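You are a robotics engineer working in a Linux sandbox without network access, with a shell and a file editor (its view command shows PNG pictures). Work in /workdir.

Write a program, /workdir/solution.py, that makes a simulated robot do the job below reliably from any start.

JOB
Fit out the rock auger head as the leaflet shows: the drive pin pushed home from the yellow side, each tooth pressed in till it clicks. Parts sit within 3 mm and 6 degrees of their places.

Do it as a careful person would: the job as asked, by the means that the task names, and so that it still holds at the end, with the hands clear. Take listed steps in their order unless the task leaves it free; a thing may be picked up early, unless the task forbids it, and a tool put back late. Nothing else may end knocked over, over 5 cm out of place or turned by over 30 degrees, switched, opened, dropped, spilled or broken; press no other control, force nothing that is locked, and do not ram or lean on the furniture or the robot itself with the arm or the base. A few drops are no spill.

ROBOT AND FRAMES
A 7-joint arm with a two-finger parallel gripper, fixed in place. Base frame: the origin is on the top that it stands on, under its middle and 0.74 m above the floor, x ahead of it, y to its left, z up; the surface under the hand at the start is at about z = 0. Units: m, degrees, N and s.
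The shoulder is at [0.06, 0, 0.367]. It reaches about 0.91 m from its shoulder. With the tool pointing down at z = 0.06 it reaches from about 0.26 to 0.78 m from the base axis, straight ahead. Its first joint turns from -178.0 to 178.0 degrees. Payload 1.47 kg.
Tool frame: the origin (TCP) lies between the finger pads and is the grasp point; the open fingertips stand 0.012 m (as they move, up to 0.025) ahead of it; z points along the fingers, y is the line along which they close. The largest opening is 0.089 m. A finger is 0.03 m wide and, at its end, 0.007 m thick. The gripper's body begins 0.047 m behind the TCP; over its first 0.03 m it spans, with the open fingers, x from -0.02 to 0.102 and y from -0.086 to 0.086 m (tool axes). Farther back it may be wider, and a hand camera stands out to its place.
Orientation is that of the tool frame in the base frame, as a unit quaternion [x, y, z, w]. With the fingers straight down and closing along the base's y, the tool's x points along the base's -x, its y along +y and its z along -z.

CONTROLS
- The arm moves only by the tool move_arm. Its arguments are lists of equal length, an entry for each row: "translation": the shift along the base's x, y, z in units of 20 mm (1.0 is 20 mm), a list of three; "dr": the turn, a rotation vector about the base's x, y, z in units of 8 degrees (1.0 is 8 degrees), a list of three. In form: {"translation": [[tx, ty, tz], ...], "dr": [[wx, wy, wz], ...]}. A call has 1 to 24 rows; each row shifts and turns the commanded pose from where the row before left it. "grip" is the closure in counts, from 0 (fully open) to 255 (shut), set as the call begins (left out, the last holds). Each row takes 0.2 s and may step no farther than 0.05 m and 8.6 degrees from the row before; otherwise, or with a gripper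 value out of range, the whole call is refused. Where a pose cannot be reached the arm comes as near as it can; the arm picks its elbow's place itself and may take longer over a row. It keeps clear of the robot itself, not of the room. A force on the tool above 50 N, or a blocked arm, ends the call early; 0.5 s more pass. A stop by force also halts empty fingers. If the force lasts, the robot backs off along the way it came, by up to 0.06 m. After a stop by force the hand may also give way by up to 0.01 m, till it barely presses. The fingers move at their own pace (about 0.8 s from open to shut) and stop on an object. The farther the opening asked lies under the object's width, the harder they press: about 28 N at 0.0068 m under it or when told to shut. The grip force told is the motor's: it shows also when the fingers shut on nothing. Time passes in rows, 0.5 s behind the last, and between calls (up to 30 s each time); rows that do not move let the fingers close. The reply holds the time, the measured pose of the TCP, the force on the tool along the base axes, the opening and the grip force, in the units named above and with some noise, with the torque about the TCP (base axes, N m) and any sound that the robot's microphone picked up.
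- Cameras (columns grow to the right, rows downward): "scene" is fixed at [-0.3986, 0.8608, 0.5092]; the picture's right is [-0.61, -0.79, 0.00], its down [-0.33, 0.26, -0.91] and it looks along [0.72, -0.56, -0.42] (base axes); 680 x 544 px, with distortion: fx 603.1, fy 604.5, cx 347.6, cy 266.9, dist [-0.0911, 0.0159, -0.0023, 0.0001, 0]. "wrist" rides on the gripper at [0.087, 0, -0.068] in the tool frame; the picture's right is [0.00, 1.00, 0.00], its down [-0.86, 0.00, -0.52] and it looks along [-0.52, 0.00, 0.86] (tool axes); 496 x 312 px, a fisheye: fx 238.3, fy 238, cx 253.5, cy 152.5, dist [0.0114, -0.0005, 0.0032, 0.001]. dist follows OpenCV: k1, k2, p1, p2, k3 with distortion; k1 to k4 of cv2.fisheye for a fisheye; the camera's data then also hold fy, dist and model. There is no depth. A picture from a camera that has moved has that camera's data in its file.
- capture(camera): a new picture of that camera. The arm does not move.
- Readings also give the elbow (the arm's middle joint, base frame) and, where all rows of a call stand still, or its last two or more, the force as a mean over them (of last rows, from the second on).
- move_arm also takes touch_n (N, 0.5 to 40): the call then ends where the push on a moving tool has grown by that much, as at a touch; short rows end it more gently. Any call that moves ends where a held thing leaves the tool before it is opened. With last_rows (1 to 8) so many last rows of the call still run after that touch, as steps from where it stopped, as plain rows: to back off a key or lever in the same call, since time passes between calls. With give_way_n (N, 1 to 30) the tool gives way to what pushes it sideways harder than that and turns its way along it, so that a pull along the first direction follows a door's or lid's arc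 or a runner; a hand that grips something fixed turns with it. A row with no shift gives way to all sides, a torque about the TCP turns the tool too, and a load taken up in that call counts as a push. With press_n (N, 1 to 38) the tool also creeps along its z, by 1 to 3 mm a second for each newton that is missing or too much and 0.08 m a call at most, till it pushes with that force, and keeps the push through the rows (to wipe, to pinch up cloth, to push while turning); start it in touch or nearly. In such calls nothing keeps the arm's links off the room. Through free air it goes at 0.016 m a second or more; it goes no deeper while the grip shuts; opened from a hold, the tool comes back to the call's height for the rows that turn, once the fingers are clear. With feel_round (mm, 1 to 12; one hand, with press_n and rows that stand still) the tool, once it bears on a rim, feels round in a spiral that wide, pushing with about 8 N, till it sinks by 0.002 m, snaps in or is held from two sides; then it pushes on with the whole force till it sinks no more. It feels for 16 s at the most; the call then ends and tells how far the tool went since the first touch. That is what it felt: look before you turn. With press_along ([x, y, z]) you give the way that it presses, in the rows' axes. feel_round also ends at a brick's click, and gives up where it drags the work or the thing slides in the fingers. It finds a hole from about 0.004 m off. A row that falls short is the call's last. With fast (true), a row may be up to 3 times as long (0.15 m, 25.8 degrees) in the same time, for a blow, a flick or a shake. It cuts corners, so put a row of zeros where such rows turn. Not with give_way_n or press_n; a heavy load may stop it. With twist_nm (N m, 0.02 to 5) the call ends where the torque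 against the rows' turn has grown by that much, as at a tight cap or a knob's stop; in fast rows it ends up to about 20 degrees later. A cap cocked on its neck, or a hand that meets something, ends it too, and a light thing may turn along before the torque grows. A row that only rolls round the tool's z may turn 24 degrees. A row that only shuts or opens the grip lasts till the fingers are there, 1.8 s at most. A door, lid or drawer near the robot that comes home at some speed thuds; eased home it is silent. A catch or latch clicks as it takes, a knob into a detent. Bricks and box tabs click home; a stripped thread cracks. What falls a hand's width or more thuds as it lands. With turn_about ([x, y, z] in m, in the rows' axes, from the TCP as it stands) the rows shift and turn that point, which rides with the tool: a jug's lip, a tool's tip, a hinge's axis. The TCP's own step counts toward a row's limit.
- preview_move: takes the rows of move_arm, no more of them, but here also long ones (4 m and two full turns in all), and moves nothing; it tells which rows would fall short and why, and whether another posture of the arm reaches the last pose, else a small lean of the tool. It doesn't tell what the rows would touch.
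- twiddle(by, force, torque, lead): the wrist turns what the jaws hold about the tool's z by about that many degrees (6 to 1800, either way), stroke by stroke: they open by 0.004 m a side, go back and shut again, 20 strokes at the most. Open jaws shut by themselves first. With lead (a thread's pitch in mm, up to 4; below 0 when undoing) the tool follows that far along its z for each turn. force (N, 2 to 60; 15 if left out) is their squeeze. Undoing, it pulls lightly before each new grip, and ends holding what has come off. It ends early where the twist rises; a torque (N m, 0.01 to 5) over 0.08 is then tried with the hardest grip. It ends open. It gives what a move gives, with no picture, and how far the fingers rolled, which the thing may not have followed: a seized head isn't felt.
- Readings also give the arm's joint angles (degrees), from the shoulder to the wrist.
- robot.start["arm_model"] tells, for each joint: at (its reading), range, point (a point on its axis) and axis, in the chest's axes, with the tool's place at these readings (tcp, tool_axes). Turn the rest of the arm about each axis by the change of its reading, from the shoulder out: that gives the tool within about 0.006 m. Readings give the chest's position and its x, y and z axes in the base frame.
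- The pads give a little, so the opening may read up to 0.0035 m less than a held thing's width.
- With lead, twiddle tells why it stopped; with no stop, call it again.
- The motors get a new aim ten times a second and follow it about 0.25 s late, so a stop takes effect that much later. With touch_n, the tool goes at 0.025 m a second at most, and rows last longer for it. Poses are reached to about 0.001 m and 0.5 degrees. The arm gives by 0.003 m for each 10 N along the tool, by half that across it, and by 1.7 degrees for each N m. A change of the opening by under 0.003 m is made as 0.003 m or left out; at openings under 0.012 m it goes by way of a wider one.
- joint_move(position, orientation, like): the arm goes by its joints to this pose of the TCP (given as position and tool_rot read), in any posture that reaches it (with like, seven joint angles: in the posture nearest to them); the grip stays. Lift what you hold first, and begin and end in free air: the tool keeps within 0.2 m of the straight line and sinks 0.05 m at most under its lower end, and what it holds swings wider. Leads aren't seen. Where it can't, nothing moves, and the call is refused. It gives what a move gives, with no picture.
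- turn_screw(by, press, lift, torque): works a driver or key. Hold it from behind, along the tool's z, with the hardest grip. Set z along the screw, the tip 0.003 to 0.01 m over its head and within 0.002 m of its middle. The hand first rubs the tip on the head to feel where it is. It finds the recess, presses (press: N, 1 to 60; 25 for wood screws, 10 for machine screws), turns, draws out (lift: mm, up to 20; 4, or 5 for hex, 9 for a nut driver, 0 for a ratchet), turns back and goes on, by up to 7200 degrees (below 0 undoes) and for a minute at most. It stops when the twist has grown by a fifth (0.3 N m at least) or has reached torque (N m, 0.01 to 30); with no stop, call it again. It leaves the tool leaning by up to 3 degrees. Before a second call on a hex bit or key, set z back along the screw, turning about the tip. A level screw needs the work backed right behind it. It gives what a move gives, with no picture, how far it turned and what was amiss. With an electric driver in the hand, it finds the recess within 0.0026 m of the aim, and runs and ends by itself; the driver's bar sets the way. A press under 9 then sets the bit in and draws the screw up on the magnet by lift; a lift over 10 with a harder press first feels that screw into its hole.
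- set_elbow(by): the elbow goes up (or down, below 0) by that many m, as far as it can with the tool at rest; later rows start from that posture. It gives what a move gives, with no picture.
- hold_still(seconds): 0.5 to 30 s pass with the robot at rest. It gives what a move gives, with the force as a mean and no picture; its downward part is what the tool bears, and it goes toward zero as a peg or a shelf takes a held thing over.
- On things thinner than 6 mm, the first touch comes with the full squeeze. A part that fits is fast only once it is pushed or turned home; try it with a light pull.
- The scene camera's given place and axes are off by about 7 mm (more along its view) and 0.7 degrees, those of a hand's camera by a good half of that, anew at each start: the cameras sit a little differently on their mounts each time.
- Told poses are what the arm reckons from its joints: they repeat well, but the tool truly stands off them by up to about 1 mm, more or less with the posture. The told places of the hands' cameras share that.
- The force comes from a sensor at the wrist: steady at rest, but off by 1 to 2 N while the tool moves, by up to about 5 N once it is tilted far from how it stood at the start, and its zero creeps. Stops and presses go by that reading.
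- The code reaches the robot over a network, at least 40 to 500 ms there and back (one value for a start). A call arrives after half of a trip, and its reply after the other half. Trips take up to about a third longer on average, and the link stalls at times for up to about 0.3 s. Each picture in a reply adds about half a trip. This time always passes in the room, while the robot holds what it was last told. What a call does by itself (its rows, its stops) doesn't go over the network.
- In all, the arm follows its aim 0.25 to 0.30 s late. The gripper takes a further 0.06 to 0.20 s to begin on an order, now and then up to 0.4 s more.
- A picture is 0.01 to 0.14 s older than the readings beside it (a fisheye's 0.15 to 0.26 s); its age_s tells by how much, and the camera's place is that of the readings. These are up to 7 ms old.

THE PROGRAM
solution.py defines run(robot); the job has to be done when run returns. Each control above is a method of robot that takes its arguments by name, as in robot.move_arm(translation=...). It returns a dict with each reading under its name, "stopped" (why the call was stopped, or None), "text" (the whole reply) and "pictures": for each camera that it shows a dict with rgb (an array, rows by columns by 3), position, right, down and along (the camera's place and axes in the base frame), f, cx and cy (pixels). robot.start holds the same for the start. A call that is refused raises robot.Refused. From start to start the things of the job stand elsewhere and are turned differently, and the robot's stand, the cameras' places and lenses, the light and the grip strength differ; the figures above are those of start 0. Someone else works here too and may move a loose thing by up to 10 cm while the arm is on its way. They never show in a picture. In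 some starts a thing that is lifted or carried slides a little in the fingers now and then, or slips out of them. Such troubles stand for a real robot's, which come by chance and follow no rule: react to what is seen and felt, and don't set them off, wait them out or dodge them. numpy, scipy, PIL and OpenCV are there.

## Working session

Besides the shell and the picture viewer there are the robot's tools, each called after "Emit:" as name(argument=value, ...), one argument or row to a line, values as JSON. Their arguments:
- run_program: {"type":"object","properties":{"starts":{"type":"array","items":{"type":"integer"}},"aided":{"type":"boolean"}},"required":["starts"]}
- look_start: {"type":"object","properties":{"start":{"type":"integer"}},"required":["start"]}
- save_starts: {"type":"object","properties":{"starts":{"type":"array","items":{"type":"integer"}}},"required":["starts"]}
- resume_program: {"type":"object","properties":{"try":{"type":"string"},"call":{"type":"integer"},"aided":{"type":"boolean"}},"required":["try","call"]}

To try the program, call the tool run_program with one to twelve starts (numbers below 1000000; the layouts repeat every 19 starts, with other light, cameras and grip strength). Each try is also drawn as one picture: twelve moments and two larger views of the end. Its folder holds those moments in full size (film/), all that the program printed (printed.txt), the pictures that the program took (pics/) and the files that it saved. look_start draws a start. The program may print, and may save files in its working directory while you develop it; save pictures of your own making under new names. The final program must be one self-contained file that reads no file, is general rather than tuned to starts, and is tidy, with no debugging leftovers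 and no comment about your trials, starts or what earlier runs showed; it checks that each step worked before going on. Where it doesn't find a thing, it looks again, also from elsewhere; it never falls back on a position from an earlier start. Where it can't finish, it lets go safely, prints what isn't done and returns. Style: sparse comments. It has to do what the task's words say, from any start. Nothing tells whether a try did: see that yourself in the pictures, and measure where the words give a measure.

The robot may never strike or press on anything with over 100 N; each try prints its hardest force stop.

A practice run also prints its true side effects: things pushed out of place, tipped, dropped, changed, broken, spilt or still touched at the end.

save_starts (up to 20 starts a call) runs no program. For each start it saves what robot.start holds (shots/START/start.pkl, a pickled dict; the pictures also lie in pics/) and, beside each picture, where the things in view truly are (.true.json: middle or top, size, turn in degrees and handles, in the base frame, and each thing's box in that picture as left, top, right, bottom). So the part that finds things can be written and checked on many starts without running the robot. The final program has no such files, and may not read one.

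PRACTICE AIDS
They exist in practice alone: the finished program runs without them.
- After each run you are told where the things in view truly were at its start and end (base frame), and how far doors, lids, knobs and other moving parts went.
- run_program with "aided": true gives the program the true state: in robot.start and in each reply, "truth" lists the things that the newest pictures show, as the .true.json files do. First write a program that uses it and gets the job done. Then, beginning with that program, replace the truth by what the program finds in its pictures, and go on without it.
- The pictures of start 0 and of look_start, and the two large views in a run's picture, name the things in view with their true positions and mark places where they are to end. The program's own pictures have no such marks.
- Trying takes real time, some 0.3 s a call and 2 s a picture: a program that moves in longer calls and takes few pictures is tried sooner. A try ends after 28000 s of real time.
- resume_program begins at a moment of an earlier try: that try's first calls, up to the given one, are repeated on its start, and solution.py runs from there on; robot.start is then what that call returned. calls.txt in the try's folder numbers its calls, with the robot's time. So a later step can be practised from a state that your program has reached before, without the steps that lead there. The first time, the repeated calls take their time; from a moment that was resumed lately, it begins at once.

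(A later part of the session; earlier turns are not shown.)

```bash
cd /workdir; cat src/p4_vision.py src/p5_finding.py
```

```text
# ---------------------------------------------------------------- pictures

WOOD = np.array([175.0, 145.0, 100.0])
# For each colour, the mix of red, green and blue that falls at its edge and is blind to shade on wood.
CONTRAST = {'blue': (-0.45, 0, 0.78), 'red': (0.65, -0.78, 0), 'orange': (0.65, -0.78, 0), 'brass': (0.25, 0.3, -0.87),
            'yellow': (0.3, 0.3, -0.7), 'steel': (-0.35, -0.18, 0.87), 'white': (-0.2, 0.1, 0.87),
            'dark': (-0.75, -0.45, 0.1), 'hole': (-0.58, -0.58, -0.58), 'tip': (0.8, 0, -0.6)}


class Shot:
    """A picture with its camera, and for the hand's camera the tool's pose and opening."""

    def __init__(self, picture, opening=None):
        R = Rotation.from_matrix(np.array([picture['right'], picture['down'], picture['along']]).T).as_matrix()
        self.T = pose(picture['position'], R)
        self.focal = np.array([picture['f'], picture.get('fy', picture['f'])])
        self.centre = np.array([picture['cx'], picture['cy']])
        self.k, self.fisheye = np.array(picture.get('dist', [0] * 5), float), picture.get('model') == 'fisheye'
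        self.tool, self.opening = None, opening
        self.raw = cv2.GaussianBlur(np.asarray(picture['rgb'], np.float32), (0, 0), 0.6)
        self.size = np.array(self.raw.shape[1::-1])
        self.balance(np.ones(3))

    def balance(self, gain):
        self.rgb, self.maps = self.raw * gain.astype(np.float32), {}

    def wood(self):
        """The colour of the commonest warm pixels."""
        r, g, b = self.raw[::3, ::3].reshape(-1, 3).T
        warm = (r > 60) & (r < 250) & (b > 0.35 * r) & (b < 0.8 * r) & (g > 0.66 * r) & (g < r)
        return np.c_[r, g, b][warm]

    def project(self, P, T=None):
        T, k = self.T if T is None else T, self.k
        Q = (P - T[:3, 3]) @ T[:3, :3]
        if self.fisheye:
            r = np.hypot(Q[..., 0], Q[..., 1]) + 1e-12
            t = np.minimum(np.arctan2(r, Q[..., 2]), 1.6)
            return Q[..., :2] * (t * np.polyval([*k[3::-1], 1], t * t) / r)[..., None] * self.focal + self.centre
        x, y = (np.clip(Q[..., i] / np.maximum(Q[..., 2], 1e-3), -1.2, 1.2) for i in (0, 1))
        r2 = x * x + y * y
        g = 1 + r2 * (k[0] + r2 * (k[1] + r2 * k[4]))
        return np.stack([x * g + 2 * k[2] * x * y + k[3] * (r2 + 2 * x * x),
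                         y * g + k[2] * (r2 + 2 * y * y) + 2 * k[3] * x * y], -1) * self.focal + self.centre

    def rays(self, uv):
        m, k = (np.asarray(uv, float) - self.centre) / self.focal, self.k
        d = np.hypot(m[..., 0], m[..., 1]) + 1e-12
        t = d
        for _ in range(5):
            t = d / np.polyval([*k[3::-1], 1] if self.fisheye else [k[1], k[0], 1], t * t)
        t = t if self.fisheye else np.arctan(t)
        return np.concatenate([m * (np.sin(t) / d)[..., None], np.cos(t)[..., None]], -1) @ self.T[:3, :3].T

    def on_level(self, uv, z):
        ray = self.rays(uv)
        return self.T[:3, 3] + ray * ((z - self.T[2, 3]) / np.minimum(ray[..., 2], -0.05))[..., None]

    def inside(self, uv, rim=4):
        ok = np.all((uv > rim) & (uv < self.size - 1 - rim), -1)
        return ok & (np.linalg.norm(uv - self.centre, axis=-1) < 255 - rim) if self.fisheye else ok

    def sample(self, image, uv, how=cv2.INTER_LINEAR):
        uv = uv.astype(np.float32)
        return cv2.remap(image, uv[..., 0], uv[..., 1], how, borderMode=cv2.BORDER_REPLICATE)

    def likeness(self, colour):
        """How much each pixel looks like the colour, 0 to 1."""
        if colour not in self.maps:
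            r, g, b = np.moveaxis(self.rgb + 4, 2, 0)
            light, cold, redness = (r + g + b) / 3, 2 * b / (r + g), r / g

            def up(v, lo, hi):
                return np.clip((v - lo) / (hi - lo), 0, 1)

            self.maps[colour] = {
                'blue': lambda: up(b / r, 1.3, 1.9) * up(g / r, 1.15, 1.45) * up(g, 45, 70),
                'red': lambda: up(redness, 1.6, 2.3) * up(b / g, 0.62, 0.8),
                'orange': lambda: up(redness, 1.4, 1.75) * up(b / g, 0.8, 0.62),
                'brass': lambda: up(cold, 0.56, 0.44) * up(redness, 1.55, 1.38),
                'yellow': lambda: up(cold, 0.55, 0.4) * up(redness, 1.6, 1.4) * up(light, 70, 110),
                'steel': lambda: up(cold, 0.72, 0.88) * up(b / r, 1.6, 1.3) * up(light, 45, 70),
                'grey': lambda: up(cold, 0.75, 0.9) * up(b / r, 1.7, 1.4) * up(light, 190, 160),
                'white': lambda: up(cold, 0.72, 0.84) * up(b, 125, 165),
                'dark': lambda: up(cold, 0.68, 0.82) * up(light, 125, 95) * up(b / r, 1.7, 1.4),
            }[colour]().astype(np.float32)
        return self.maps[colour]

    def blockers(self, bodies):
        return list(bodies) + ([] if self.tool is None else [Body('hand', self.tool, Hand.at(self.opening).shape)])

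    def free_run(self, rays, bodies):
        """How far each ray gets before one of the bodies or the fingers stop it."""
        run = np.full(len(rays), np.inf)
        for body in self.blockers(bodies):
            run = np.minimum(run, body.hits(self.T[:3, 3], rays).min(0))
        return run

    def unhidden(self, bodies):
        """Marks, at half size, the pixels that show none of the bodies, the robot's stand or the fingers."""
        key = tuple(b.T.tobytes() for b in bodies)
        if key not in self.maps:
            uv = np.stack(np.meshgrid(*(np.arange(0, n, 2) for n in self.size)), -1)
            free = np.isinf(self.free_run(self.rays(uv.reshape(-1, 2)), bodies + FIXED)).reshape(uv.shape[:2])
            self.maps[key] = cv2.erode(free.astype(np.float32), np.ones((3, 3)))
        return self.maps[key]

    def sees(self, P, bodies, slack=0.003):
        to = P - self.T[:3, 3]
        return self.inside(self.project(P)) & (self.free_run(unit(to), bodies) > np.linalg.norm(to, axis=1) - slack)


def circle(centre, axis, radius, n=28):
    t = np.arange(n) * 2 * np.pi / n
    out = np.c_[np.cos(t), np.sin(t), np.zeros(n)] @ (np.eye(3) if abs(axis[2]) > 0.999 else swing(EZ, axis)).T
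    return centre + radius * out, np.cross(axis, out), out


def segment(a, b, out, gap=0.003):
    n = int(np.clip(np.linalg.norm(b - a) / gap, 2, 24))
    share = (np.arange(n)[:, None] + 1) / (n + 1)
    return a + share * (b - a), np.tile(unit(b - a), (n, 1)), np.tile(out, (n, 1))


def contour(piece, eye):
    """Curves on a loft that may bound it as seen from the eye: points, tangents and outward directions."""
    if piece.round:
        curves = [circle(z * EZ, EZ, r, int(12 + 1000 * r)) for z, r in zip(piece.z, piece.size)]
        eye = apply(inv(piece.at), eye)
        slope = np.diff(piece.size)[0] / np.diff(piece.z)[0]
        lean = (piece.size[0] + slope * (eye[2] - piece.z[0])) / np.hypot(*eye[:2])
        for side in (-1, 1) if abs(lean) < 0.95 else ():
            t = np.arctan2(eye[1], eye[0]) + side * np.arccos(lean)
            out = np.array([np.cos(t), np.sin(t), 0])
            curves.append(segment(*(r * out + z * EZ for z, r in zip(piece.z, piece.size)), out, 0.002))
        R = piece.at[:3, :3].T
        return [(apply(piece.at, P), along @ R, out @ R) for P, along, out in curves]
    low, high = piece.rings
    pairs = [(ring[i - 1], ring[i]) for ring in (low, high) for i in range(4)] + list(zip(low, high))
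    return [segment(a, b, unit((a + b) / 2 - piece.middle)) for a, b in pairs]


class Edges:
    """Model edge points of one body in one picture, in the body's frame."""

    def __init__(self, shot, T, curves):
        self.shot = shot
        self.P, along, out = (np.vstack([c[0][i] for c in curves]) for i in range(3))
        self.contrast = np.vstack([np.tile(CONTRAST.get(colour, (0, 0, 0)), (len(c[0]), 1)) for c, colour in curves])
        self.uv = shot.project(apply(T, self.P))
        tangent = unit(shot.project(apply(T, self.P + 1e-4 * along)) - self.uv)
        self.normal = np.c_[-tangent[:, 1], tangent[:, 0]]
        self.normal *= np.sign(np.sum(self.normal * (shot.project(apply(T, self.P + 1e-4 * out)) - self.uv), 1))[:, None]

    def keep(self, which):
        self.P, self.contrast, self.uv, self.normal = (a[which] for a in (self.P, self.contrast, self.uv, self.normal))

    def measure(self, width):
        """Finds each edge along its normal."""
        s = np.arange(-width - 1, width + 1.01, 0.25)
        line = self.uv[:, None] + self.normal[:, None] * s[:, None]
        side = np.c_[-self.normal[:, 1], self.normal[:, 0]][:, None]
        profile = sum(self.shot.sample(self.shot.rgb, line + k * side, cv2.INTER_CUBIC) for k in (-0.8, 0, 0.8)) / 3
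        fall, s = (profile[:, :-6] - profile[:, 6:]) / 1.5, s[3:-3]
        fall = np.where(self.contrast.any(1)[:, None], np.einsum('nsc,nc->ns', fall, self.contrast),
                        np.linalg.norm(fall, axis=2))
        a, b, c = fall[:, :-2], fall[:, 1:-1], fall[:, 2:]
        merit = np.where((b >= a) & (b >= c), b, 0) * np.exp(-0.5 * (s[1:-1] / width) ** 2)
        n, i = np.arange(len(b)), merit.argmax(1)
        a, b, c = a[n, i], b[n, i], c[n, i]
        offset = s[1:-1][i] + 0.25 * np.clip(0.5 * (a - c) / np.minimum(a - 2 * b + c, -1e-6), -1, 1)
        self.found = self.uv + self.normal * offset[:, None]
        self.weight = np.where(merit[n, i] > 0, np.clip((b - 2.5) / 7, 0, 1), 0)

    def misses(self, T, camera=None):
        return np.sum((self.shot.project(apply(T, self.P), camera) - self.found) * self.normal, 1)


def part_edges(body, shot, others):
    """The outline of a body and the rims of its holes, as far as the picture shows them."""
    eye, lofts = apply(inv(body.T), shot.T[:3, 3]), body.shape.lofts
    curves = [(c, piece.colour) for piece in lofts if piece.colour in CONTRAST for c in contour(piece, eye)]
    holes = [(circle(c, a, r), 'hole') for c, a, r in body.shape.holes if unit(eye - c) @ a > 0.45]
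    if body.kind == 'tooth' and angle(eye - 0.066 * EZ, EZ) < 25:
        holes.append((circle(0.066 * EZ, EZ, 0.005, 20), 'tip'))
    edges = Edges(shot, body.T, curves + holes)
    names = np.concatenate([np.full(len(c[0]), colour, object) for c, colour in curves + holes])
    palette = np.array([piece.colour for piece in lofts] + [''], object)
    distance = np.linalg.norm(apply(body.T, edges.P) - shot.T[:3, 3], axis=1)
    ok, shown = shot.inside(edges.uv), []
    for offset in (-1, 0.8, 2.5):
        rays = shot.rays(edges.uv + offset * edges.normal)
        shown.append(palette[np.vstack([body.hits(shot.T[:3, 3], rays), np.full(len(rays), 9.0)]).argmin(0)])
    for offset in (-2, 2):
        ok &= shot.free_run(shot.rays(edges.uv + offset * edges.normal), others) > distance - 0.002
    ok &= body.hits(shot.T[:3, 3], shot.rays(edges.uv)).min(0) > distance - 0.003
    ok &= np.isin(names, ['hole', 'tip']) | ((shown[0] == names) & (shown[1] != names) & (shown[2] != names))
    minor = np.isin(names, ['dark', 'steel']) & (shown[2] != '')
    if body.kind == 'collar':
        edges.contrast[names == 'hole'] = np.negative(CONTRAST['steel'])
        ok &= (names != 'hole') | ((edges.P - [0, 0, 0.01]) @ eye > -0.3 * 0.018 * np.hypot(*eye[:2]))
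    edges.keep(ok & ~minor)
    return edges


def head_edges(body, shot, others):
    eye, curves = apply(inv(body.T), shot.T[:3, 3]), []
    for T in POCKETS:
        facing = unit(eye - T[:3, 3]) @ T[:3, 2]
        if facing > 0.35:
            curves += [(circle(T[:3, 3], T[:3, 2], 0.01212), 'hole'), (circle(T[:3, 3], T[:3, 2], 0.01883), None)]
        if facing < 0.85:
            curves += [(c, None) for c in contour(Loft('grey', -23, -2, 18.83, at=T), eye)[2:]]
    curves += [(segment(WEDGE[0], WEDGE[1], -EY), 'yellow'), (segment(WEDGE[2], WEDGE[3], EY), 'yellow'),
               (circle(0.092 * EZ, EZ, 0.0279), None)]
    if eye[0] < 0.1:
        curves.append((segment(WEDGE[1], WEDGE[2], EX), 'yellow'))
    edges = Edges(shot, body.T, curves)
    distance = np.linalg.norm(apply(body.T, edges.P) - shot.T[:3, 3], axis=1)
    ok = shot.inside(edges.uv) & (body.hits(shot.T[:3, 3], shot.rays(edges.uv + 0.5 * edges.normal)).min(0) > distance - 0.009)
    for offset in (-3, 3):
        ok &= shot.free_run(shot.rays(edges.uv + offset * edges.normal), others) > distance - 0.012
    edges.keep(ok)
    return edges


def nudged(T, pivot, axes, x):
    """T shifted by x[:3] mm and turned by x[3:] degrees about the pivot, both in the given axes."""
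    R = spin(axes @ x[3:6])
    return pose(pivot - R @ pivot + axes @ x[:3] * MM, R) @ T


def fit(bodies, spreads, shots, others, widths, axes=np.eye(3), mount=(0,) * 6):
    """Moves the bodies onto the edges in the shots; a spread is a prior in mm and degrees.

    Each body is told the share and count of its edge points that agree. With mount, a prior
    for the error of the camera's place, that error is fitted too and returned.
    """
    spread = np.array(list(spreads) + [mount], float)
    x, free = np.zeros(spread.shape), spread.ravel() > 0
    starts, cameras = [(b.T, b.middle) for b in bodies], [shot.T for shot in shots]

    def misses(k, edges, camera, x):
        return edges.misses(nudged(*starts[k], axes, x[k]), camera @ pose(x[-1, :3] * MM, spin(x[-1, 3:])))

    for body in bodies:
        body.share, body.count = 0.0, 0
    for width in widths:
        sets = [(k, (head_edges if b.kind == 'head' else part_edges)(b, shot, others + bodies[:k] + bodies[k + 1:]), camera)
                for k, b in enumerate(bodies) for shot, camera in zip(shots, cameras)]
        sets = [s for s in sets if len(s[1].P) > 3]
        if not sets:
            break
        r, J = [], []
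        for k, edges, camera in sets:
            edges.measure(width)
            r.append(misses(k, edges, camera, x))
            J.append(np.zeros((len(edges.P), x.size)))
            for i in np.r_[6 * k:6 * k + 6, x.size - 6:x.size]:
                if free[i]:
                    J[-1][:, i] = (misses(k, edges, camera, x + 1e-2 * np.eye(x.size)[i].reshape(x.shape)) - r[-1]) / 1e-2
        r, J, weight = np.concatenate(r), np.vstack(J)[:, free], np.concatenate([s[1].weight for s in sets])
        step, prior = np.zeros(free.sum()), 1 / spread.ravel()[free] ** 2
        for scale in np.geomspace(width, max(0.2 * width, 0.5), 8):
            w = weight / (1 + ((r + J @ step) / scale) ** 2) ** 1.5
            step = -np.linalg.solve(J.T @ (J * w[:, None]) + np.diag(prior), J.T @ (w * r) + prior * x.ravel()[free])
        x.ravel()[free] += step
        good, owner = (np.abs(r + J @ step) < 1) & (weight > 0.2), np.concatenate([np.full(len(s[1].P), s[0]) for s in sets])
        for k, body in enumerate(bodies):
            body.T, body.count = nudged(*starts[k], axes, x[k]), int(good[owner == k].sum())
            body.share = body.count / max((owner == k).sum(), 1)
        for shot, camera in zip(shots, cameras):
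            shot.T = camera @ pose(x[-1, :3] * MM, spin(x[-1, 3:]))
    return pose(x[-1, :3] * MM, spin(x[-1, 3:]))


def level_map(shots, others, colours, z, low, cells, cell, bias=0.5):
    """Likeness maps of the level z as seen from above, less the bias; unseen cells are zero."""
    X = np.stack(np.meshgrid(*(low[i] + cell * np.arange(cells) for i in (0, 1)), z, indexing='ij'), -1)[:, :, 0]
    maps, cover = np.zeros((len(colours), cells, cells)), np.full((cells, cells), 0.01)
    for shot in shots:
        uv = shot.project(X)
        steep = (shot.T[2, 3] - z) / np.linalg.norm(X - shot.T[:3, 3], axis=2)
        weight = shot.sample(shot.unhidden(others), uv / 2) * shot.inside(uv) * steep ** 2
        maps += [(shot.sample(shot.likeness(c), uv) - bias) * weight for c in colours]
        cover += weight
    return (maps / cover).astype(np.float32)


def match_level(shots, others, regions, z, centre, reach, headings, cell=0.004):
    """The place and heading at which flat regions (colour, polygons, weight) suit the pictures best."""
    half = int(max(np.linalg.norm(p, axis=1).max() for _, polygons, _ in regions for p in polygons) / cell) + 1
    cells = 2 * (int(reach / cell) + half) + 1
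    low = np.array(centre[:2]) - cell * (cells // 2)
    maps = level_map(shots, others, [r[0] for r in regions], z, low, cells, cell)
    best = (-np.inf, None)
    for heading in headings:
        R, score = spin(EZ * heading), 0
        for (_, polygons, weight), seen in zip(regions, maps):
            stamp = np.zeros((2 * half + 1,) * 2, np.float32)
            for polygon in polygons:
                corners = (np.asarray(polygon) @ R[:2, :2].T / cell + half)[:, ::-1]
                cv2.fillPoly(stamp, [np.round(corners * 16).astype(np.int32)], 1, shift=4)
            score = score + cv2.matchTemplate(seen, stamp * (2 * weight / stamp.sum()), cv2.TM_CCORR)
        i = np.unravel_index(score.argmax(), score.shape)
        if score[i] > best[0]:
            best = (score[i], pose([*(low + cell * (np.array(i) + half)), 0], R))
    return best[0] / sum(abs(r[2]) for r in regions), best[1]


def sector(a, b, inner, outer):
    t = np.radians(np.linspace(a, b, 8))
    arc = np.c_[np.cos(t), np.sin(t)]
    return np.vstack([arc * inner, arc[::-1] * outer])


def find_head(shot):
    """Looks for the yellow wedge in the grey flight."""
    beside = [sector(16, 50, 0.04, 0.1), sector(-45, -16, 0.04, 0.1)]
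    regions = [('yellow', [sector(-8, 8, 0.045, 0.102)], 2), ('grey', beside, 1), ('grey', [sector(50, 315, 0.01, 0.09)], 1)]
    score, T = match_level([shot], [], regions, 0.067, (0.3, 0), 0.72, range(0, 360, 10), 0.005)
    heading = np.degrees(np.arctan2(T[1, 0], T[0, 0]))
    return match_level([shot], [], regions, 0.067, T[:3, 3], 0.02, heading + np.arange(-9, 10, 1.5), 0.002)


# ---------------------------------------------------------------- finding the things

# For each part: its main colour, that colour's height when at rest, and the radii of its patch as seen from above.
PATCHES = {'collar': ('steel', 8, 17, 28), 'pilot': ('orange', 35, 0, 22), 'pin': ('red', 10, 0, 10),
           'sleeve': ('brass', 28, 0, 17), 'tooth': ('blue', 15, 0, 17)}
# How a part can rest on a level top (tilt and roll), the usual way first.
RESTS = {'collar': [(0, 0)], 'pilot': [(0, 0), (90, 0), (90, 90)], 'pin': [(86, 0), (180, 0)],
         'sleeve': [(0, 0), (180, 0), (79, 0)], 'tooth': [(93, 0), (0, 0)]}
ON_TOP, ASKEW = (3, 3, 0, 0, 0, 6), (4, 4, 5, 8, 8, 8)
COUNTS = {'collar': 1, 'pilot': 1, 'pin': 1, 'sleeve': 4, 'tooth': 4}


def rectangle(x0, x1, y0, y1):
    return np.array([[x0, y0], [x1, y0], [x1, y1], [x0, y1]]) * MM


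def heading_of(T):
    return np.degrees(np.arctan2(T[1, 0], T[0, 0]))


def find_leaflet(shots, head):
    around = [rectangle(4, 30, -230, 230), rectangle(-30, 4, 216, 250), rectangle(-30, 4, -250, -216)]
    regions = [('white', [rectangle(-25, -2, -205, 205)], 2), ('white', [rectangle(-25, -2, y, y + 30) for y in (-208, 178)], 1),
               ('white', around[:1], -2), ('white', around[1:], -1)]
    score, T = match_level(shots, [head], regions, 0.005, apply(head.T, -0.18 * EX), 0.14, heading_of(head.T) + np.arange(-30, 31, 2))
    leaflet = Body('leaflet', T)
    fit([leaflet], [(8, 8, 0, 0, 0, 2)], shots, [head] + FIXED, (6, 4, 2))
    return score, leaflet


def find_block(shots, others):
    holes = [rectangle(x - 5, x + 5, y - 5, y + 5) for x in (-31, 31) for y in (-31, 31)]
    regions = [('white', [rectangle(-48, 48, -18, 18), rectangle(-18, 18, -48, 48)], 2), ('white', holes, -1),
               ('steel', [rectangle(-45, 45, y, y + 10) for y in (-64, 54)], 0.5),
               ('steel', [rectangle(x, x + 12, -45, 45) for x in (-68, 56)], -1)]
    score, T = match_level(shots, others, regions, 0.024, others[0].T[:3, 3], 0.45, range(0, 180, 5))
    block = Body('block', T)
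    fit([block], [(5, 5, 0, 0, 0, 3)], shots, others + FIXED, (4, 2))
    return score, block


def resting(kind, tilt, roll):
    """A part at rest on the level z = 0, with its middle over the origin."""
    T, shape = turned(EY, tilt) @ turned(EZ, roll), SHAPES[kind]
    return shifted(T, -np.r_[apply(T, shape.middle)[:2], apply(T, shape.corners)[:, 2].min()])


def spots(kind, shots, others, centre, reach, floor=0.0, cell=0.003):
    """Places where a patch of the part's colour and size shows, the best first."""
    colour, z, inner, outer = PATCHES[kind]
    cells = 2 * int(reach / cell) + 1
    low = np.array(centre[:2]) - cell * (cells // 2)
    seen = level_map(shots, others, [colour], floor + z * MM, low, cells, cell, 0)[0]
    r = np.hypot(*np.mgrid[-14:15, -14:15]) * cell / MM
    patch, rim = (r >= inner) & (r <= outer), (r < inner - 3) | ((r > outer + 4) & (r < outer + 12))
    score = cv2.filter2D(seen, -1, patch / patch.sum() - rim / rim.sum())
    peaks = np.argwhere((score >= cv2.dilate(score, np.ones((7, 7)))) & (score > 0.17))
    return [np.r_[low + cell * i, floor] for i in sorted(peaks, key=lambda i: -score[tuple(i)])[:COUNTS[kind] + 4]]


class Window:
    """The piece of a picture round one place, for comparing with drawings of a part."""

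    def __init__(self, shot, kind, place, others, play):
        self.shot, self.key = shot, PATCHES[kind][0]
        distance = np.linalg.norm(place - shot.T[:3, 3])
        scale = 1.15 * shot.focal[0] / distance
        self.play, self.rim = int(play * scale) + 1, int(0.006 * scale) + 1
        self.half = int(SHAPES[kind].radius * scale) + self.rim + 1
        self.uv = shot.project(place).round()
        span = np.arange(-self.half - self.play, self.half + self.play + 1)
        uv = self.uv + np.stack(np.meshgrid(span, span), -1)
        self.clear = shot.inside(uv)
        if self.clear.any():
            self.clear[self.clear] = shot.free_run(shot.rays(uv[self.clear]), others) > distance - 0.005
        self.clear = cv2.erode(self.clear.astype(np.float32), np.ones((3, 3)))
        self.main, self.second = (shot.sample(shot.likeness(c), uv) * self.clear for c in (self.key, SHAPES[kind].lofts[0].colour))

    def compare(self, body, shifts):
        """For each shift of the body, as shares of its drawing: main colour met, spilt and seen; second colour met and seen."""
        shot, n = self.shot, 2 * self.half + 1
        origin, eye = shot.project(body.middle), apply(inv(body.T), shot.T[:3, 3])
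        layers = [(p.colour, p.corners) for p in sorted(body.shape.lofts, key=lambda p: -abs(p.z.mean() - eye[2]))]
        layers += [('hole', circle(c, a, r)[0]) for c, a, r in body.shape.holes if (eye - c) @ a > 0]
        label = np.zeros((n, n), np.uint8)
        for colour, points in layers:
            uv = shot.project(apply(body.T, points)) - origin + self.half
            hull = cv2.convexHull(((uv - 0.5 * unit(uv - uv.mean(0))) * 16).astype(np.int32))
            cv2.fillConvexPoly(label, hull, {'hole': 2, 'dark': 3, 'steel': 3, self.key: 1}.get(colour, 4), shift=4)
        main, second = (label == 1).astype(np.uint8), label == 3
        rim = (cv2.dilate(main, np.ones((2 * self.rim + 1,) * 2)) > main) & ((label != 2) | (body.kind == 'collar'))
        pairs = [(self.main, main), (self.main, rim), (self.clear, main), (self.second, second), (self.clear, second)]
        uv = shot.project(body.middle + shifts)[None] - self.uv + self.play
        return [shot.sample(cv2.matchTemplate(seen, drawn / np.float32(main.sum() + 1), cv2.TM_CCORR), uv)[0] for seen, drawn in pairs]


def agreement(body, windows, shifts=np.zeros((1, 3))):
    """How well the body suits the pictures (0 to 1), and in how many pictures' worth it is seen."""
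    met, spilt, seen, second_met, second_seen = np.sum([w.compare(body, shifts) for w in windows] + [np.zeros((5, len(shifts)))], 0)
    return 2 * met / (met + spilt + seen + 0.1) * (0.7 + 0.3 * (second_met + 0.01) / (second_seen + 0.01)), seen


def windows_on(kind, place, shots, others, play):
    windows = [Window(shot, kind, place, others, play) for shot in shots if shot.inside(shot.project(place), -15)]
    return [w for w in windows if w.clear.any()]


def convincing(part, windows):
    part.score, part.seen = (v[0] for v in agreement(part, windows))
    return part.seen > 0.4 and part.score > 0.45 and part.score * part.share > 0.34


def face_holes(pilot, shots, others):
    """Turns the pilot point by a quarter if the pictures show its cross hole in the other pair of faces."""
    vote = 0
    for shot, quarter in itertools.product(shots, range(4)):
        T = pilot.T @ turned(EZ, 90 * quarter) @ pose([0.019, 0, 0.022])
        hole, face = (apply(T, circle(np.zeros(3), EX, r, 12)[0]) for r in (0.0025, 0.011))
        to = shot.T[:3, 3] - T[:3, 3]
        pixels = 0.011 * shot.focal[0] * (to @ T[:3, 0]) / (to @ to)
        seen = shot.sees(face, others)
        if pixels > 3 and seen.sum() > 5 and shot.sees(hole, others).all():
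            inner, outer = (shot.sample(shot.rgb, shot.project(P[None]))[0] for P in (hole, face[seen]))
            outer = np.median(outer, 0)
            contrast = np.linalg.norm(inner - outer, axis=1).mean() / np.linalg.norm(outer)
            vote += (-1) ** quarter * np.clip(contrast / 0.2 - 1, -1, 1) * pixels
    if vote < 0:
        pilot.T = pilot.T @ turned(EZ, 90)


def best_fit(part, starts, spread, shots, others, axes):
    """Fits the part from several poses (each with a handicap) and keeps the best."""
    trials = []
    for T, handicap in starts:
        trial = Body(part.kind, T)
        fit([trial], [spread], shots, others, (5, 3, 2, 1.5), axes)
        trials.append((trial.count / (trial.count / max(trial.share, 0.01) + 10) - handicap, len(trials), trial))
    best = max(trials)[2]
    part.T, part.share, part.count = best.T, best.share, best.count


def recognise(kind, spot, shots, others, spread=ON_TOP):
    """The resting pose near the spot that suits the pictures best."""
    windows = windows_on(kind, spot + PATCHES[kind][1] * MM * EZ, shots, others, 0.03)
    shifts = np.array(list(itertools.product(*[np.arange(-0.021, 0.022, 0.0015)] * 2, [0])))
    best = (-1, None)
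    for k, (tilt, roll) in enumerate(RESTS[kind]):
        headings = range(0, 360, 12) if tilt % 180 else range(0, 180, 10) if kind in ('pilot', 'pin') else [0]
        for heading in headings:
            T = pose(spot) @ turned(EZ, heading) @ resting(kind, tilt, roll)
            score = agreement(Body(kind, T), windows, shifts)[0] - 0.04 * (k > 0)
            if score.max() > best[0]:
                best = (score.max(), shifted(T, shifts[score.argmax()]))
    if best[0] < 0.25:
        return None
    part = Body(kind, best[1])
    part.spread = spread
    fit([part], [spread], [w.shot for w in windows], others, (3, 2, 1.5) if spread is ON_TOP else (7, 5, 4, 3, 2, 1.5))
    if kind == 'pilot':
        face_holes(part, shots, others)
    return part if convincing(part, windows) else None
```

```bash
cd /workdir; cat src/p6_scene.py src/p7_plan.py
```

```text
# ---------------------------------------------------------------- knowing the table

class Scene:
    """Takes pictures and keeps track of where everything is."""

    def __init__(self, robot, arm):
        self.robot, self.arm = robot, arm
        self.mount = inv(arm.T) @ Shot(robot.start['pictures']['wrist']).T
        self.fix, self.gain = np.eye(4), None
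        self.head = self.block = self.leaflet = None
        self.loose, self.fitted, self.ground = [], [], None

    def fixtures(self):
        return [b for b in (self.head, self.block, self.leaflet) if b is not None] + self.fitted

    def bodies(self, but=None):
        return [b for b in self.fixtures() + self.loose if b is not but]

    def missing(self, kind):
        return COUNTS[kind] - sum(b.kind == kind for b in self.fitted + self.loose)

    def shoot(self):
        shot = Shot(self.robot.capture(camera='wrist')['pictures']['wrist'], self.arm.opening)
        shot.tool = pose(self.arm.T[:3, 3], shot.T[:3, :3] @ self.mount[:3, :3].T)
        shot.T = shot.tool @ self.mount @ self.fix
        shot.balance(WOOD / np.median(shot.wood(), 0) if self.gain is None else self.gain)
        return shot

    def visit(self, poses, costs, load=None):
        """Travels to the best of the poses that can be had."""
        arm = self.arm
        Q, strain = arm.kin.reach(poses[:, None], self.bodies())
        costs = costs + strain + np.abs(Q[:, 0] - arm.q).max(1) / 250
        tries = 0
        for i in np.argsort(costs)[:min(np.isfinite(costs).sum(), 80)]:
            if hand_room(poses[i:i + 1], arm.opening, self.bodies() + FIXED, 0.03)[0] > 0.015 and tries < 6:
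                try:
                    return arm.travel(Q[i, 0], poses[i], self.bodies(), load)
                except Trouble:
                    tries += 1
        raise Trouble('no place to look from')

    def view(self, target, distance, towards=-EZ):
        """A picture of the target, looking as nearly in the given direction as is easy."""
        looks = [-EZ] + [spin(EZ * a) @ spin(EY * b) @ -EZ for b in (15, 30, 45) for a in range(0, 360, 45)]
        cameras = np.array([pose(target - distance * d, swing(-EZ, d) @ spin(EZ * roll) @ DOWN @ spin(-EX * 8))
                            for d in looks for roll in range(0, 360, 30)])
        poses = cameras @ inv(self.mount)
        lean = np.degrees(np.arccos(-poses[:, 2, 2]))
        self.visit(poses, np.repeat([angle(d, towards) / 25 for d in looks], 12) + (lean / 45) ** 2)
        return self.shoot()

    def seek_head(self):
        hints = []
        for name in ('wrist', 'scene'):
            shot = Shot(self.robot.start['pictures'][name])
            shot.balance(WOOD / np.median(shot.wood(), 0))
            hints.append(find_head(shot))
        places = [T[:3, 3] for score, T in sorted(hints, key=lambda h: -h[0]) if score > 0.6]
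        places += [spin(EZ * a) @ [0.48, 0, 0] for a in (0, 40, -40, 80, -80)]
        for place in places:
            shot = self.view(place, 0.5)
            score, T = find_head(shot)
            if score > 0.75:
                self.head = Body('head', T)
                self.leaflet = Body('leaflet', T @ pose([-0.16, 0, 0]))
                X = apply(T, np.array([[x, y, 0] for x in np.arange(0.05, 0.25, 0.01) for y in np.arange(-0.25, 0.25, 0.01)]))
                seen = shot.sees(X, [self.head])
                self.gain = WOOD / np.median(shot.sample(shot.raw, shot.project(X[None, seen]))[0], 0)
                shot.balance(self.gain)
                return shot
        raise Trouble('the auger head was not found')

    def ring(self):
        """Four close pictures of the head, with the hand turned a quarter each time."""
        over = self.head.T[:3, 3] + 0.215 * EZ
        outward = np.degrees(np.arctan2(over[1], over[0] - 0.06))
        shots, turns = [], np.array([0, -15, 15])
        for roll in np.array([135, 45, -45, -135]) * (1 if self.arm.q[6] > 0 else -1):
            self.visit(np.array([pose(over, spin(EZ * (outward + 180 - roll + t)) @ DOWN) for t in turns]), np.abs(turns) / 15)
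            shots.append(self.shoot())
        return shots

    def survey(self):
        """Finds everything, and with it the camera's true place on the hand."""
        shots = [self.seek_head()]
        head, centre = self.head, self.head.T[:3, 3].copy()
        shots += [self.view(apply(head.T, np.array([0.04, y, 0])), 0.45) for y in (-0.24, 0.24)]
        self.leaflet = self.insist(lambda: find_leaflet(shots, head), 0.4, shots, [(-0.18, 0.15), (-0.18, -0.15)], 'the leaflet')
        shots += self.ring()
        self.fix = fit([head], [(8, 8, 0, 0, 0, 3)], shots, [], (9, 7, 5, 3, 2, 1.5), mount=(4, 4, 5, 0.4, 0.4, 0.4))
        if head.share < 0.6:
            raise Trouble('the auger head does not look as expected')
        self.block = self.insist(lambda: find_block(shots, self.fixtures()), 0.55, shots, [(0, 0.25), (0.25, 0), (0, -0.25)], 'the block')
        self.update(shots, centre, 0.55)
        bodies = [head, self.block] + self.loose
        self.fix = self.fix @ fit(bodies, [(3, 3, 0, 0, 0, 1)] * 2 + [ON_TOP] * len(self.loose), shots,
                                  [self.leaflet] + FIXED, (3, 2, 1.5), mount=(3, 3, 3, 0.4, 0.4, 0.4))
        hull = cv2.convexHull(np.array([b.middle[:2] for b in bodies], np.float32))
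        span = np.arange(-0.9, 0.9, 0.02)
        self.ground = np.array([(x, y, 0) for x in span for y in span if cv2.pointPolygonTest(hull, (x, y), False) > 0])

    def insist(self, finder, enough, shots, places, name):
        for place in places + [None]:
            score, body = finder()
            if score > enough:
                return body
            if place:
                shots.append(self.view(apply(self.head.T, np.r_[place, 0]), 0.45))
        raise Trouble(name + ' was not found')

    def update(self, shots, centre, reach):
        """Brings the loose parts round the centre up to date; returns those that the pictures confirm."""
        unseen, confirmed = [], []
        for part in list(self.loose):
            others, trial = self.bodies(part) + FIXED, Body(part.kind, part.T)
            windows = windows_on(part.kind, part.middle, shots, others, 0.008)
            score, seen = (v[0] for v in agreement(part, windows))
            if np.linalg.norm(part.middle - centre) > reach or seen < 0.5:
                unseen.append(part)
                continue
            fit([trial], [part.spread if len(windows) > 1 else ON_TOP], [w.shot for w in windows], others, (4, 2.5, 1.5))
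            if convincing(trial, windows) and trial.score > score - 0.05:
                if trial.count > 30:
                    part.T = trial.T
                if part.kind == 'pilot':
                    face_holes(part, shots, others)
                confirmed.append(part)
            elif score < 0.55:
                self.loose.remove(part)
        for kind in COUNTS:
            if self.missing(kind) or any(part.kind == kind for part in unseen):
                confirmed += self.discover(kind, shots, spots(kind, shots, self.fixtures(), centre, reach), unseen)
        return confirmed

    def discover(self, kind, shots, places, unseen=(), spread=ON_TOP):
        """Adds the parts that show at the places, in the stead of missing ones or of unseen ones nearby."""
        found = [recognise(kind, spot, shots, self.bodies() + FIXED, spread) for spot in places
                 if all(np.linalg.norm((p.middle - spot)[:2]) > 0.018 for p in self.loose + self.fitted if p.kind == kind)]
        added = []
        for part in sorted(filter(None, found), key=lambda p: -p.score * p.share):
            kin = sorted((p for p in self.loose if p.kind == kind), key=lambda p: np.linalg.norm(p.middle - part.middle))
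            if kin and np.linalg.norm(kin[0].middle - part.middle) < 0.02:
                continue
            stale = [p for p in kin if p in unseen and np.linalg.norm(p.middle - part.middle) < 0.13]
            if stale and not self.missing(kind):
                self.loose.remove(stale[0])
            if self.missing(kind):
                self.loose.append(part)
                added.append(part)
        return added

    def search(self, kind, near=None):
        """Looks for a part that is missing: where it was last, on the head, all over the table, under the flight."""
        centre, lacking, shots = self.head.T[:3, 3], self.missing(kind), []
        sides = [spin(EZ * a) @ self.head.T[:3, 0] for a in (0, 90, -90, 45, -45, 135, -135)]
        rounds = [[] if near is None else [(near * [1, 1, 0], 0.32, -EZ)],
                  [(centre + 0.06 * (side + EZ), 0.3, -side - 2 * EZ) for side in sides[:3]],
                  [(centre + 0.28 * side, 0.45, -EZ) for side in sides[:3] + sides[5:]],
                  [(centre + 0.09 * side, 0.28, -side - EZ) for side in sides]]
        for views in filter(None, rounds):
            for view in views:
                try:
                    shots.append(self.view(*view))
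                except Trouble:
                    continue
            self.update(shots, centre, 0.65)
            for floor in (0.066, 0.014) if len(shots) > 2 else ():
                if self.missing(kind) >= lacking:
                    self.discover(kind, shots, spots(kind, shots, self.fitted, centre, 0.12, floor), spread=ASKEW)
            if self.missing(kind) < lacking:
                return True
        return False

    def standing_out(self, seat, shots):
        """How far a part stands out of its seat, or None if it does not show there."""
        part = Body(seat.kind, seat.T)
        starts = [(shifted(seat.T, gap * seat.axis), 2 * gap) for gap in np.arange(0, DEPTHS[seat.kind], 0.004)]
        best_fit(part, starts, (0.7, 0.7, 3, 0.7, 0.7, 1), shots, self.bodies(seat), seat.T[:3, :3])
        return (part.middle - seat.middle) @ seat.axis if part.share > 0.4 and part.count > 12 else None

# ---------------------------------------------------------------- choosing grips

DEPTHS = {'collar': 0.048, 'pilot': 0.038, 'pin': 0.042, 'sleeve': 0.028, 'tooth': 0.026}
SEATS = {'collar': [pose(0.092 * EZ)], 'pilot': [pose(0.102 * EZ)], 'pin': [pose([-0.023, 0, 0.124]) @ turned(EY, 90)],
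         'sleeve': [T @ pose(-0.028 * EZ) for T in POCKETS], 'tooth': [T @ pose(-0.017 * EZ) for T in POCKETS]}
# Where a part can be pinched: height on its axis and width (mm). The first is the one for fitting it.
HANDLES = {'collar': [(5, 56)], 'pilot': [(32, 38)], 'pin': [(52, 16), (33, 9), (20, 9)], 'sleeve': [(32.5, 34), (14, 23)],
           'tooth': [(42, 25), (29, 28), (17, 15), (7, 15)]}
# For fitting: the hand's lean from the part's axis, the fingertips' leading corner (across and along, mm), and a cost.
LEANS = {'collar': [(0, 15, 1.8, 0), (12, 9, 1.8, 0.6), (24, 6, 1.6, 1.2)],
         'pilot': [(0, 15, 21, 0), (15, 15, 18, 0.2), (23, 13, 20, 0.3), (30, 12, 15, 0.4), (45, 8, 12, 0.7), (60, 0, 10, 1)],
         'pin': [(90, -5, 44, 0.2), (78, 0.8, 44, 0)],
         'sleeve': [(0, 15, 29, 0), (15, 10, 28.5, 0.3), (30, 7, 28.8, 0.7), (45, 4, 28.8, 1.2), (60, 1, 28.8, 1.5)],
         'tooth': [(0, 15, 33.5, 0), (35, 13.5, 28.5, 0.3), (45, 10.5, 29, 0), (60, 4.5, 33, 0.2), (75, -2.5, 33.5, 0.6)]}
# The same for pushing on a part's end with the shut fingers.
PUSHES = {'collar': [(0, 15, 10, 0)], 'pilot': [(0, 15, 86, 0)], 'pin': [(75, -3, 62, 0.1), (60, -2, 62, 0), (45, -1, 62, 0), (25, 0, 62, 0)],
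          'sleeve': [(0, 15, 37, 0), (15, 12, 37, 0.5)], 'tooth': [(0, 15, 74, 0), (12, 14.7, 71, 0.6)]}
HOVER = 0.014


class Grip:
    """A tool pose in the part's frame, in all the rolls round the part's axis that come to the same."""

    def __init__(self, kind, G, width, cost=0.0):
        step = {'pilot': 180, 'pin': 90}.get(kind, 10)
        self.rolls = np.array([turned(EZ, roll) for roll in range(0, 360, step)]) @ G
        self.width, self.cost = width, cost


def variants(kind, G, width, cost):
    return [Grip(kind, turned(EZ, roll) @ G @ turned(EZ, flip), width, cost)
            for roll in (0, 90)[:1 + (kind == 'pilot')] for flip in (0, 180)[:1 + (G[2, 2] > -0.999)]]


def leaning_grips(kind, leans, width, aside=0.0):
    return [grip for lean, across, height, cost in leans for grip in variants(
        kind, pose([across * MM, aside, height * MM]) @ turned(EY, lean) @ pose([-0.015, 0, tip_reach(width)], DOWN), width, cost)]


def fitting_grips(kind):
    return leaning_grips(kind, LEANS[kind], HANDLES[kind][0][1] * MM)


def pushing_grips(kind):
    return leaning_grips(kind, PUSHES[kind], 0.0, {'collar': 0.027, 'pilot': 0.003, 'tooth': 0.003}.get(kind, 0))


def squared(G):
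    """The grip as the closing fingers leave it: the part midway between the pads and square to them."""
    P = inv(G)
    height = -P[:3, 3] @ P[:3, 2]
    R = swing(P[:3, 2], P[:3, 2] * [1, 0, 1]) @ P[:3, :3]
    R = swing(max((*R.T[:2], *-R.T[:2]), key=lambda face: face[1]), EY) @ R
    return inv(pose((P[:3, 3] + height * P[:3, 2]) * [1, 0, 1] - height * R[:, 2], R))


def carrying_grips(kind):
    grips, part = [], Body(kind, np.eye(4))
    depths = {'pilot': (4, 13), 'pin': (-2, 3.5, 6)}.get(kind, (3.5, 8, 13))
    for (z, width), lean, side, depth in itertools.product(HANDLES[kind], range(0, 181, 15), (0, -9, 9), depths):
        G = pose(z * MM * EZ) @ turned(EY, lean) @ pose([side * MM, 0, tip_reach(width * MM) - depth * MM], DOWN)
        if (depth > 0 or width == 16) and hand_room(G[None], width * MM, [part], table=False)[0] > -0.0004:
            cost = abs(side) / 25 + 0.6 * (depth < 5) + abs(z - part.middle[2] / MM) / 35
            for twist in (0, -12, 12) if kind in ('pilot', 'pin') else (0,):
                grips += variants(kind, turned(EZ, twist) @ G, width * MM, cost + abs(twist) / 10)
    return grips


def along(T, way, step=0.008):
    """Poses from T through the shifts of a way."""
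    stops = np.vstack([np.zeros(3), way])
    shifts = np.vstack([np.linspace(a, b, int(np.linalg.norm(b - a) / step) + 2)[1:] for a, b in zip(stops, stops[1:])])
    return shifted(np.tile(T, (len(shifts), 1, 1)), shifts)


class Stop:
    """One end of a carry: the part there, the grip G and tool pose T, the opening, and the ways out when empty and loaded."""

    def __init__(self, part, G, width, cost):
        self.part, self.G, self.T, self.width, self.cost = part, G, part.T @ G, width, cost
        self.opening, self.ways, self.postures = None, {}, {}

    def path(self, name):
        return [shifted(self.T, shift) for shift in self.ways[name]]


class Planner:
    def __init__(self, arm, scene):
        self.kin, self.scene = arm.kin, scene
        self.failed = []

    def candidates(self, part, grips, bodies):
        """The grips on a part that the arm reaches and that seem free, the easiest first."""
        G = np.concatenate([grip.rolls for grip in grips])
        widths, cost = np.array([(grip.width, grip.cost) for grip in grips for _ in grip.rolls]).T
        Ts = part.T @ G
        ok = Ts[:, 2, 2] < -0.15
        for T in self.failed:
            ok &= (np.abs(Ts - T) * [1, 1, 1, 8]).max((1, 2)) > 0.2
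        for width in set(widths):
            i = np.flatnonzero(ok & (widths == width))
            if len(i):
                ok[i] = apply(Ts[i], Hand.at(width).corners)[..., 2].min(1) > 0.0012
            i = i[ok[i]]
            if len(i):
                ok[i] = clearance(Ts[i], Hand.at(width + 0.007).corners, bodies, far=0.002) > 0
        cost[~ok] = np.inf
        if ok.any():
            cost[ok] += self.kin.reach(Ts[ok, None], bodies)[1] + (np.arccos(-Ts[ok, 2, 2].clip(-1, 1)) / 1.1) ** 2
        return [Stop(part, G[i], widths[i], cost[i]) for i in np.argsort(cost) if np.isfinite(cost[i])]

    def take_way(self, stop, name, way, bodies):
        """Notes the way in the stop if the arm can follow it."""
        Q, strain = self.kin.reach(np.array([[stop.T, shifted(stop.T, way[-1] / 2), shifted(stop.T, way[-1])]]), bodies)
        if np.isfinite(strain[0]):
            stop.ways[name], stop.postures[name] = way, Q[0, -1]
        return np.isfinite(strain[0])

    def on_table(self, stop, bodies):
        """Finds the opening and the ways in and out for a grip on a resting part; returns what they cost."""
        T, part = stop.T, stop.part
        gaps = [(gap, hand_room(T[None], stop.width + gap, bodies, 0.012, False)[0]) for gap in (0.018, 0.012, 0.008)
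                if hand_room(T[None], stop.width + gap, [part])[0] > 0.001]
        gap, room = max(gaps, key=lambda g: min(g[0] / 2, g[1] - 0.001), default=(0, 0))
        if room < 0.0015:
            return np.inf
        stop.opening, back = stop.width + gap, -T[:3, 2]
        asides = [unit((T[:3, 3] - p) * [1, 1, 0]) for p in (self.scene.head.T[:3, 3], 0.05 * EX)]
        ways = [[0.08 * unit(back + EZ)], [0.08 * back], [0.08 * EZ], [0.03 * back, 0.03 * back + 0.06 * EZ]]
        ways += [[0.005 * EZ, 0.008 * EZ + d * v, 0.08 * EZ + d * v] for v in asides for d in (0.02, 0.04)]
        ways += [[0.08 * unit(back + 0.5 * v)] for v in asides] + [[0.06 * back - 0.02 * asides[1]], [0.05 * back]]
        load = apply(inv(stop.G), part.shape.points)
        leeway = max(0, 0.005 - clearance(T[None], load, bodies, far=0.012, table=False)[0])
        best = {'empty': 0, 'loaded': 0}
        for way in ways:
            Ts = along(T, way)
            free = hand_room(Ts, stop.opening, bodies, 0.012, False).min()
            if free < min(best.values()) + 0.0012:
                continue
            rooms = {'empty': free * (hand_room(Ts, stop.opening, [part], table=False).min() > 0.001),
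                     'loaded': min(free, clearance(Ts, load, bodies, far=0.012, table=False).min() + leeway)}
            for name, value in rooms.items():
                if value > best[name] + 0.0012 and self.take_way(stop, name, way, bodies):
                    best[name] = value
            if min(best.values()) > max(min(room, 0.006) - 0.0012, 0):
                break
        least = min(room, gap / 2, 0.007, *best.values())
        return 2 * (1 - least / 0.007) ** 2 if least > 0 else np.inf

    def in_seat(self, stop, bodies):
        """The same for a part in its seat."""
        T, axis = stop.T, stop.part.axis
        stop.opening, way = stop.width + 0.009, [(DEPTHS[stop.part.kind] + HOVER) * axis]
        if min(hand_room(T[None], w, bodies)[0] for w in (stop.width, stop.opening)) < 0.0003:
            return np.inf
        room = hand_room(along(shifted(T, 0.005 * axis), way), stop.opening, bodies, 0.012).min()
        if room > 0.002 and self.take_way(stop, 'loaded', way, bodies):
            for way in ([0.06 * unit(axis - T[:3, 2])], [-0.06 * T[:3, 2]], [0.06 * axis], [0.01 * axis, 0.01 * axis + 0.05 * EZ]):
                if hand_room(along(T, way), stop.opening, bodies + [stop.part]).min() > 0.002:
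                    if self.take_way(stop, 'empty', way, bodies):
                        return 2 * (1 - min(room, 0.006) / 0.006) ** 2
        return np.inf

    def best_stop(self, part, grips, seated=False, limit=np.inf, skip=None):
        bodies, best = self.scene.bodies(skip or part) + FIXED, None
        for stop in self.candidates(part, grips, bodies)[:150]:
            if stop.cost >= limit:
                break
            stop.cost += (self.in_seat if seated else self.on_table)(stop, bodies)
            if stop.cost < limit:
                best, limit = stop, stop.cost - 0.05
        return best

    def direct(self, parts, seats, limit, skip=None):
        """The cheapest pair of stops that takes one of the parts to one of the seats with a single grip."""
        best = None
        for grip in sorted(fitting_grips(parts[0].kind), key=lambda g: g.cost):
            picks = [self.best_stop(part, [grip], False, limit, skip) for part in parts]
            pick = min(filter(None, picks), key=lambda s: s.cost, default=None)
            puts = [self.best_stop(seat, [grip], True, limit - pick.cost + grip.cost) for seat in seats] if pick else []
            put = min(filter(None, puts), key=lambda s: s.cost, default=None)
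            if put:
                best, limit = (pick, put), pick.cost + put.cost - grip.cost - 0.05
        return best

    def pick(self, kind, seats):
        """A stop for taking up a part: to fit it, else to lay it anew, else a neighbour that is in the way."""
        parts = [p for p in self.scene.loose if p.kind == kind]
        pair = self.direct(parts, seats, 2.0)
        if pair:
            return pair[0]
        near = sorted((p for p in self.scene.loose if p.kind != kind), key=lambda p: min(apart(p.T, q.T)[0] for q in parts))
        for group in [parts] + [[p] for p in near[:2] if min(apart(p.T, q.T)[0] for q in parts) < 0.12]:
            stops = [stop for stop in (self.best_stop(p, carrying_grips(p.kind)) for p in group) if stop]
            if stops:
                return min(stops, key=lambda s: s.cost)
        self.failed.clear()
        raise Trouble('no grip on the %s can be reached' % kind)

    def put(self, grip, seats):
        """The best stop, with its seat, for fitting a held part; it may have to be let go a little short."""
        for short in (0, 0.003, 0.006):
            stops = [(self.best_stop(Body(seat.kind, shifted(seat.T, short * seat.axis)), [grip], True, 3.5), seat) for seat in seats]
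            if any(stop for stop, _ in stops):
                return min((pair for pair in stops if pair[0]), key=lambda pair: pair[0].cost)
        return None, None

    def places(self, part):
        """Free places on the table, the best first."""
        X = self.scene.ground
        room = np.min([b.distance(X + z * EZ, 0.12) for b in self.scene.bodies(part) + FIXED for z in (0.01, 0.08)], 0)
        cost = 12 * (0.12 - room) + 4 * np.abs(np.linalg.norm(X - 0.06 * EX, axis=1) - 0.5)
        chosen = []
        for i in np.argsort(cost):
            if room[i] > 0.05 and len(chosen) < 4 and all(np.linalg.norm(X[i] - p) > 0.08 for p in chosen):
                chosen.append(X[i])
        return chosen

    def set_down(self, part, grip, seats):
        """A stop that leaves a held part on the table so that it is easier to fit."""
        fallback = None
        for place in self.places(part):
            puts, outward = [], np.degrees(np.arctan2(place[1], place[0] - 0.06))
            for k, (tilt, roll) in enumerate(RESTS[part.kind]):
                for heading in (180, 135, -135, 90, -90) if tilt % 180 or part.kind == 'pilot' else (0,):
                    T = pose(place) @ turned(EZ, outward + heading) @ resting(part.kind, tilt, roll)
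                    put = self.best_stop(Body(part.kind, T), [grip], skip=part) if tilt != 180 and (tilt or part.kind != 'tooth') else None
                    puts += [(put.cost + k, len(puts), put)] if put else []
            for _, _, put in sorted(puts):
                if not seats or self.direct([put.part], seats, 1.8, part):
                    return put
                fallback = fallback or put
        return fallback
```

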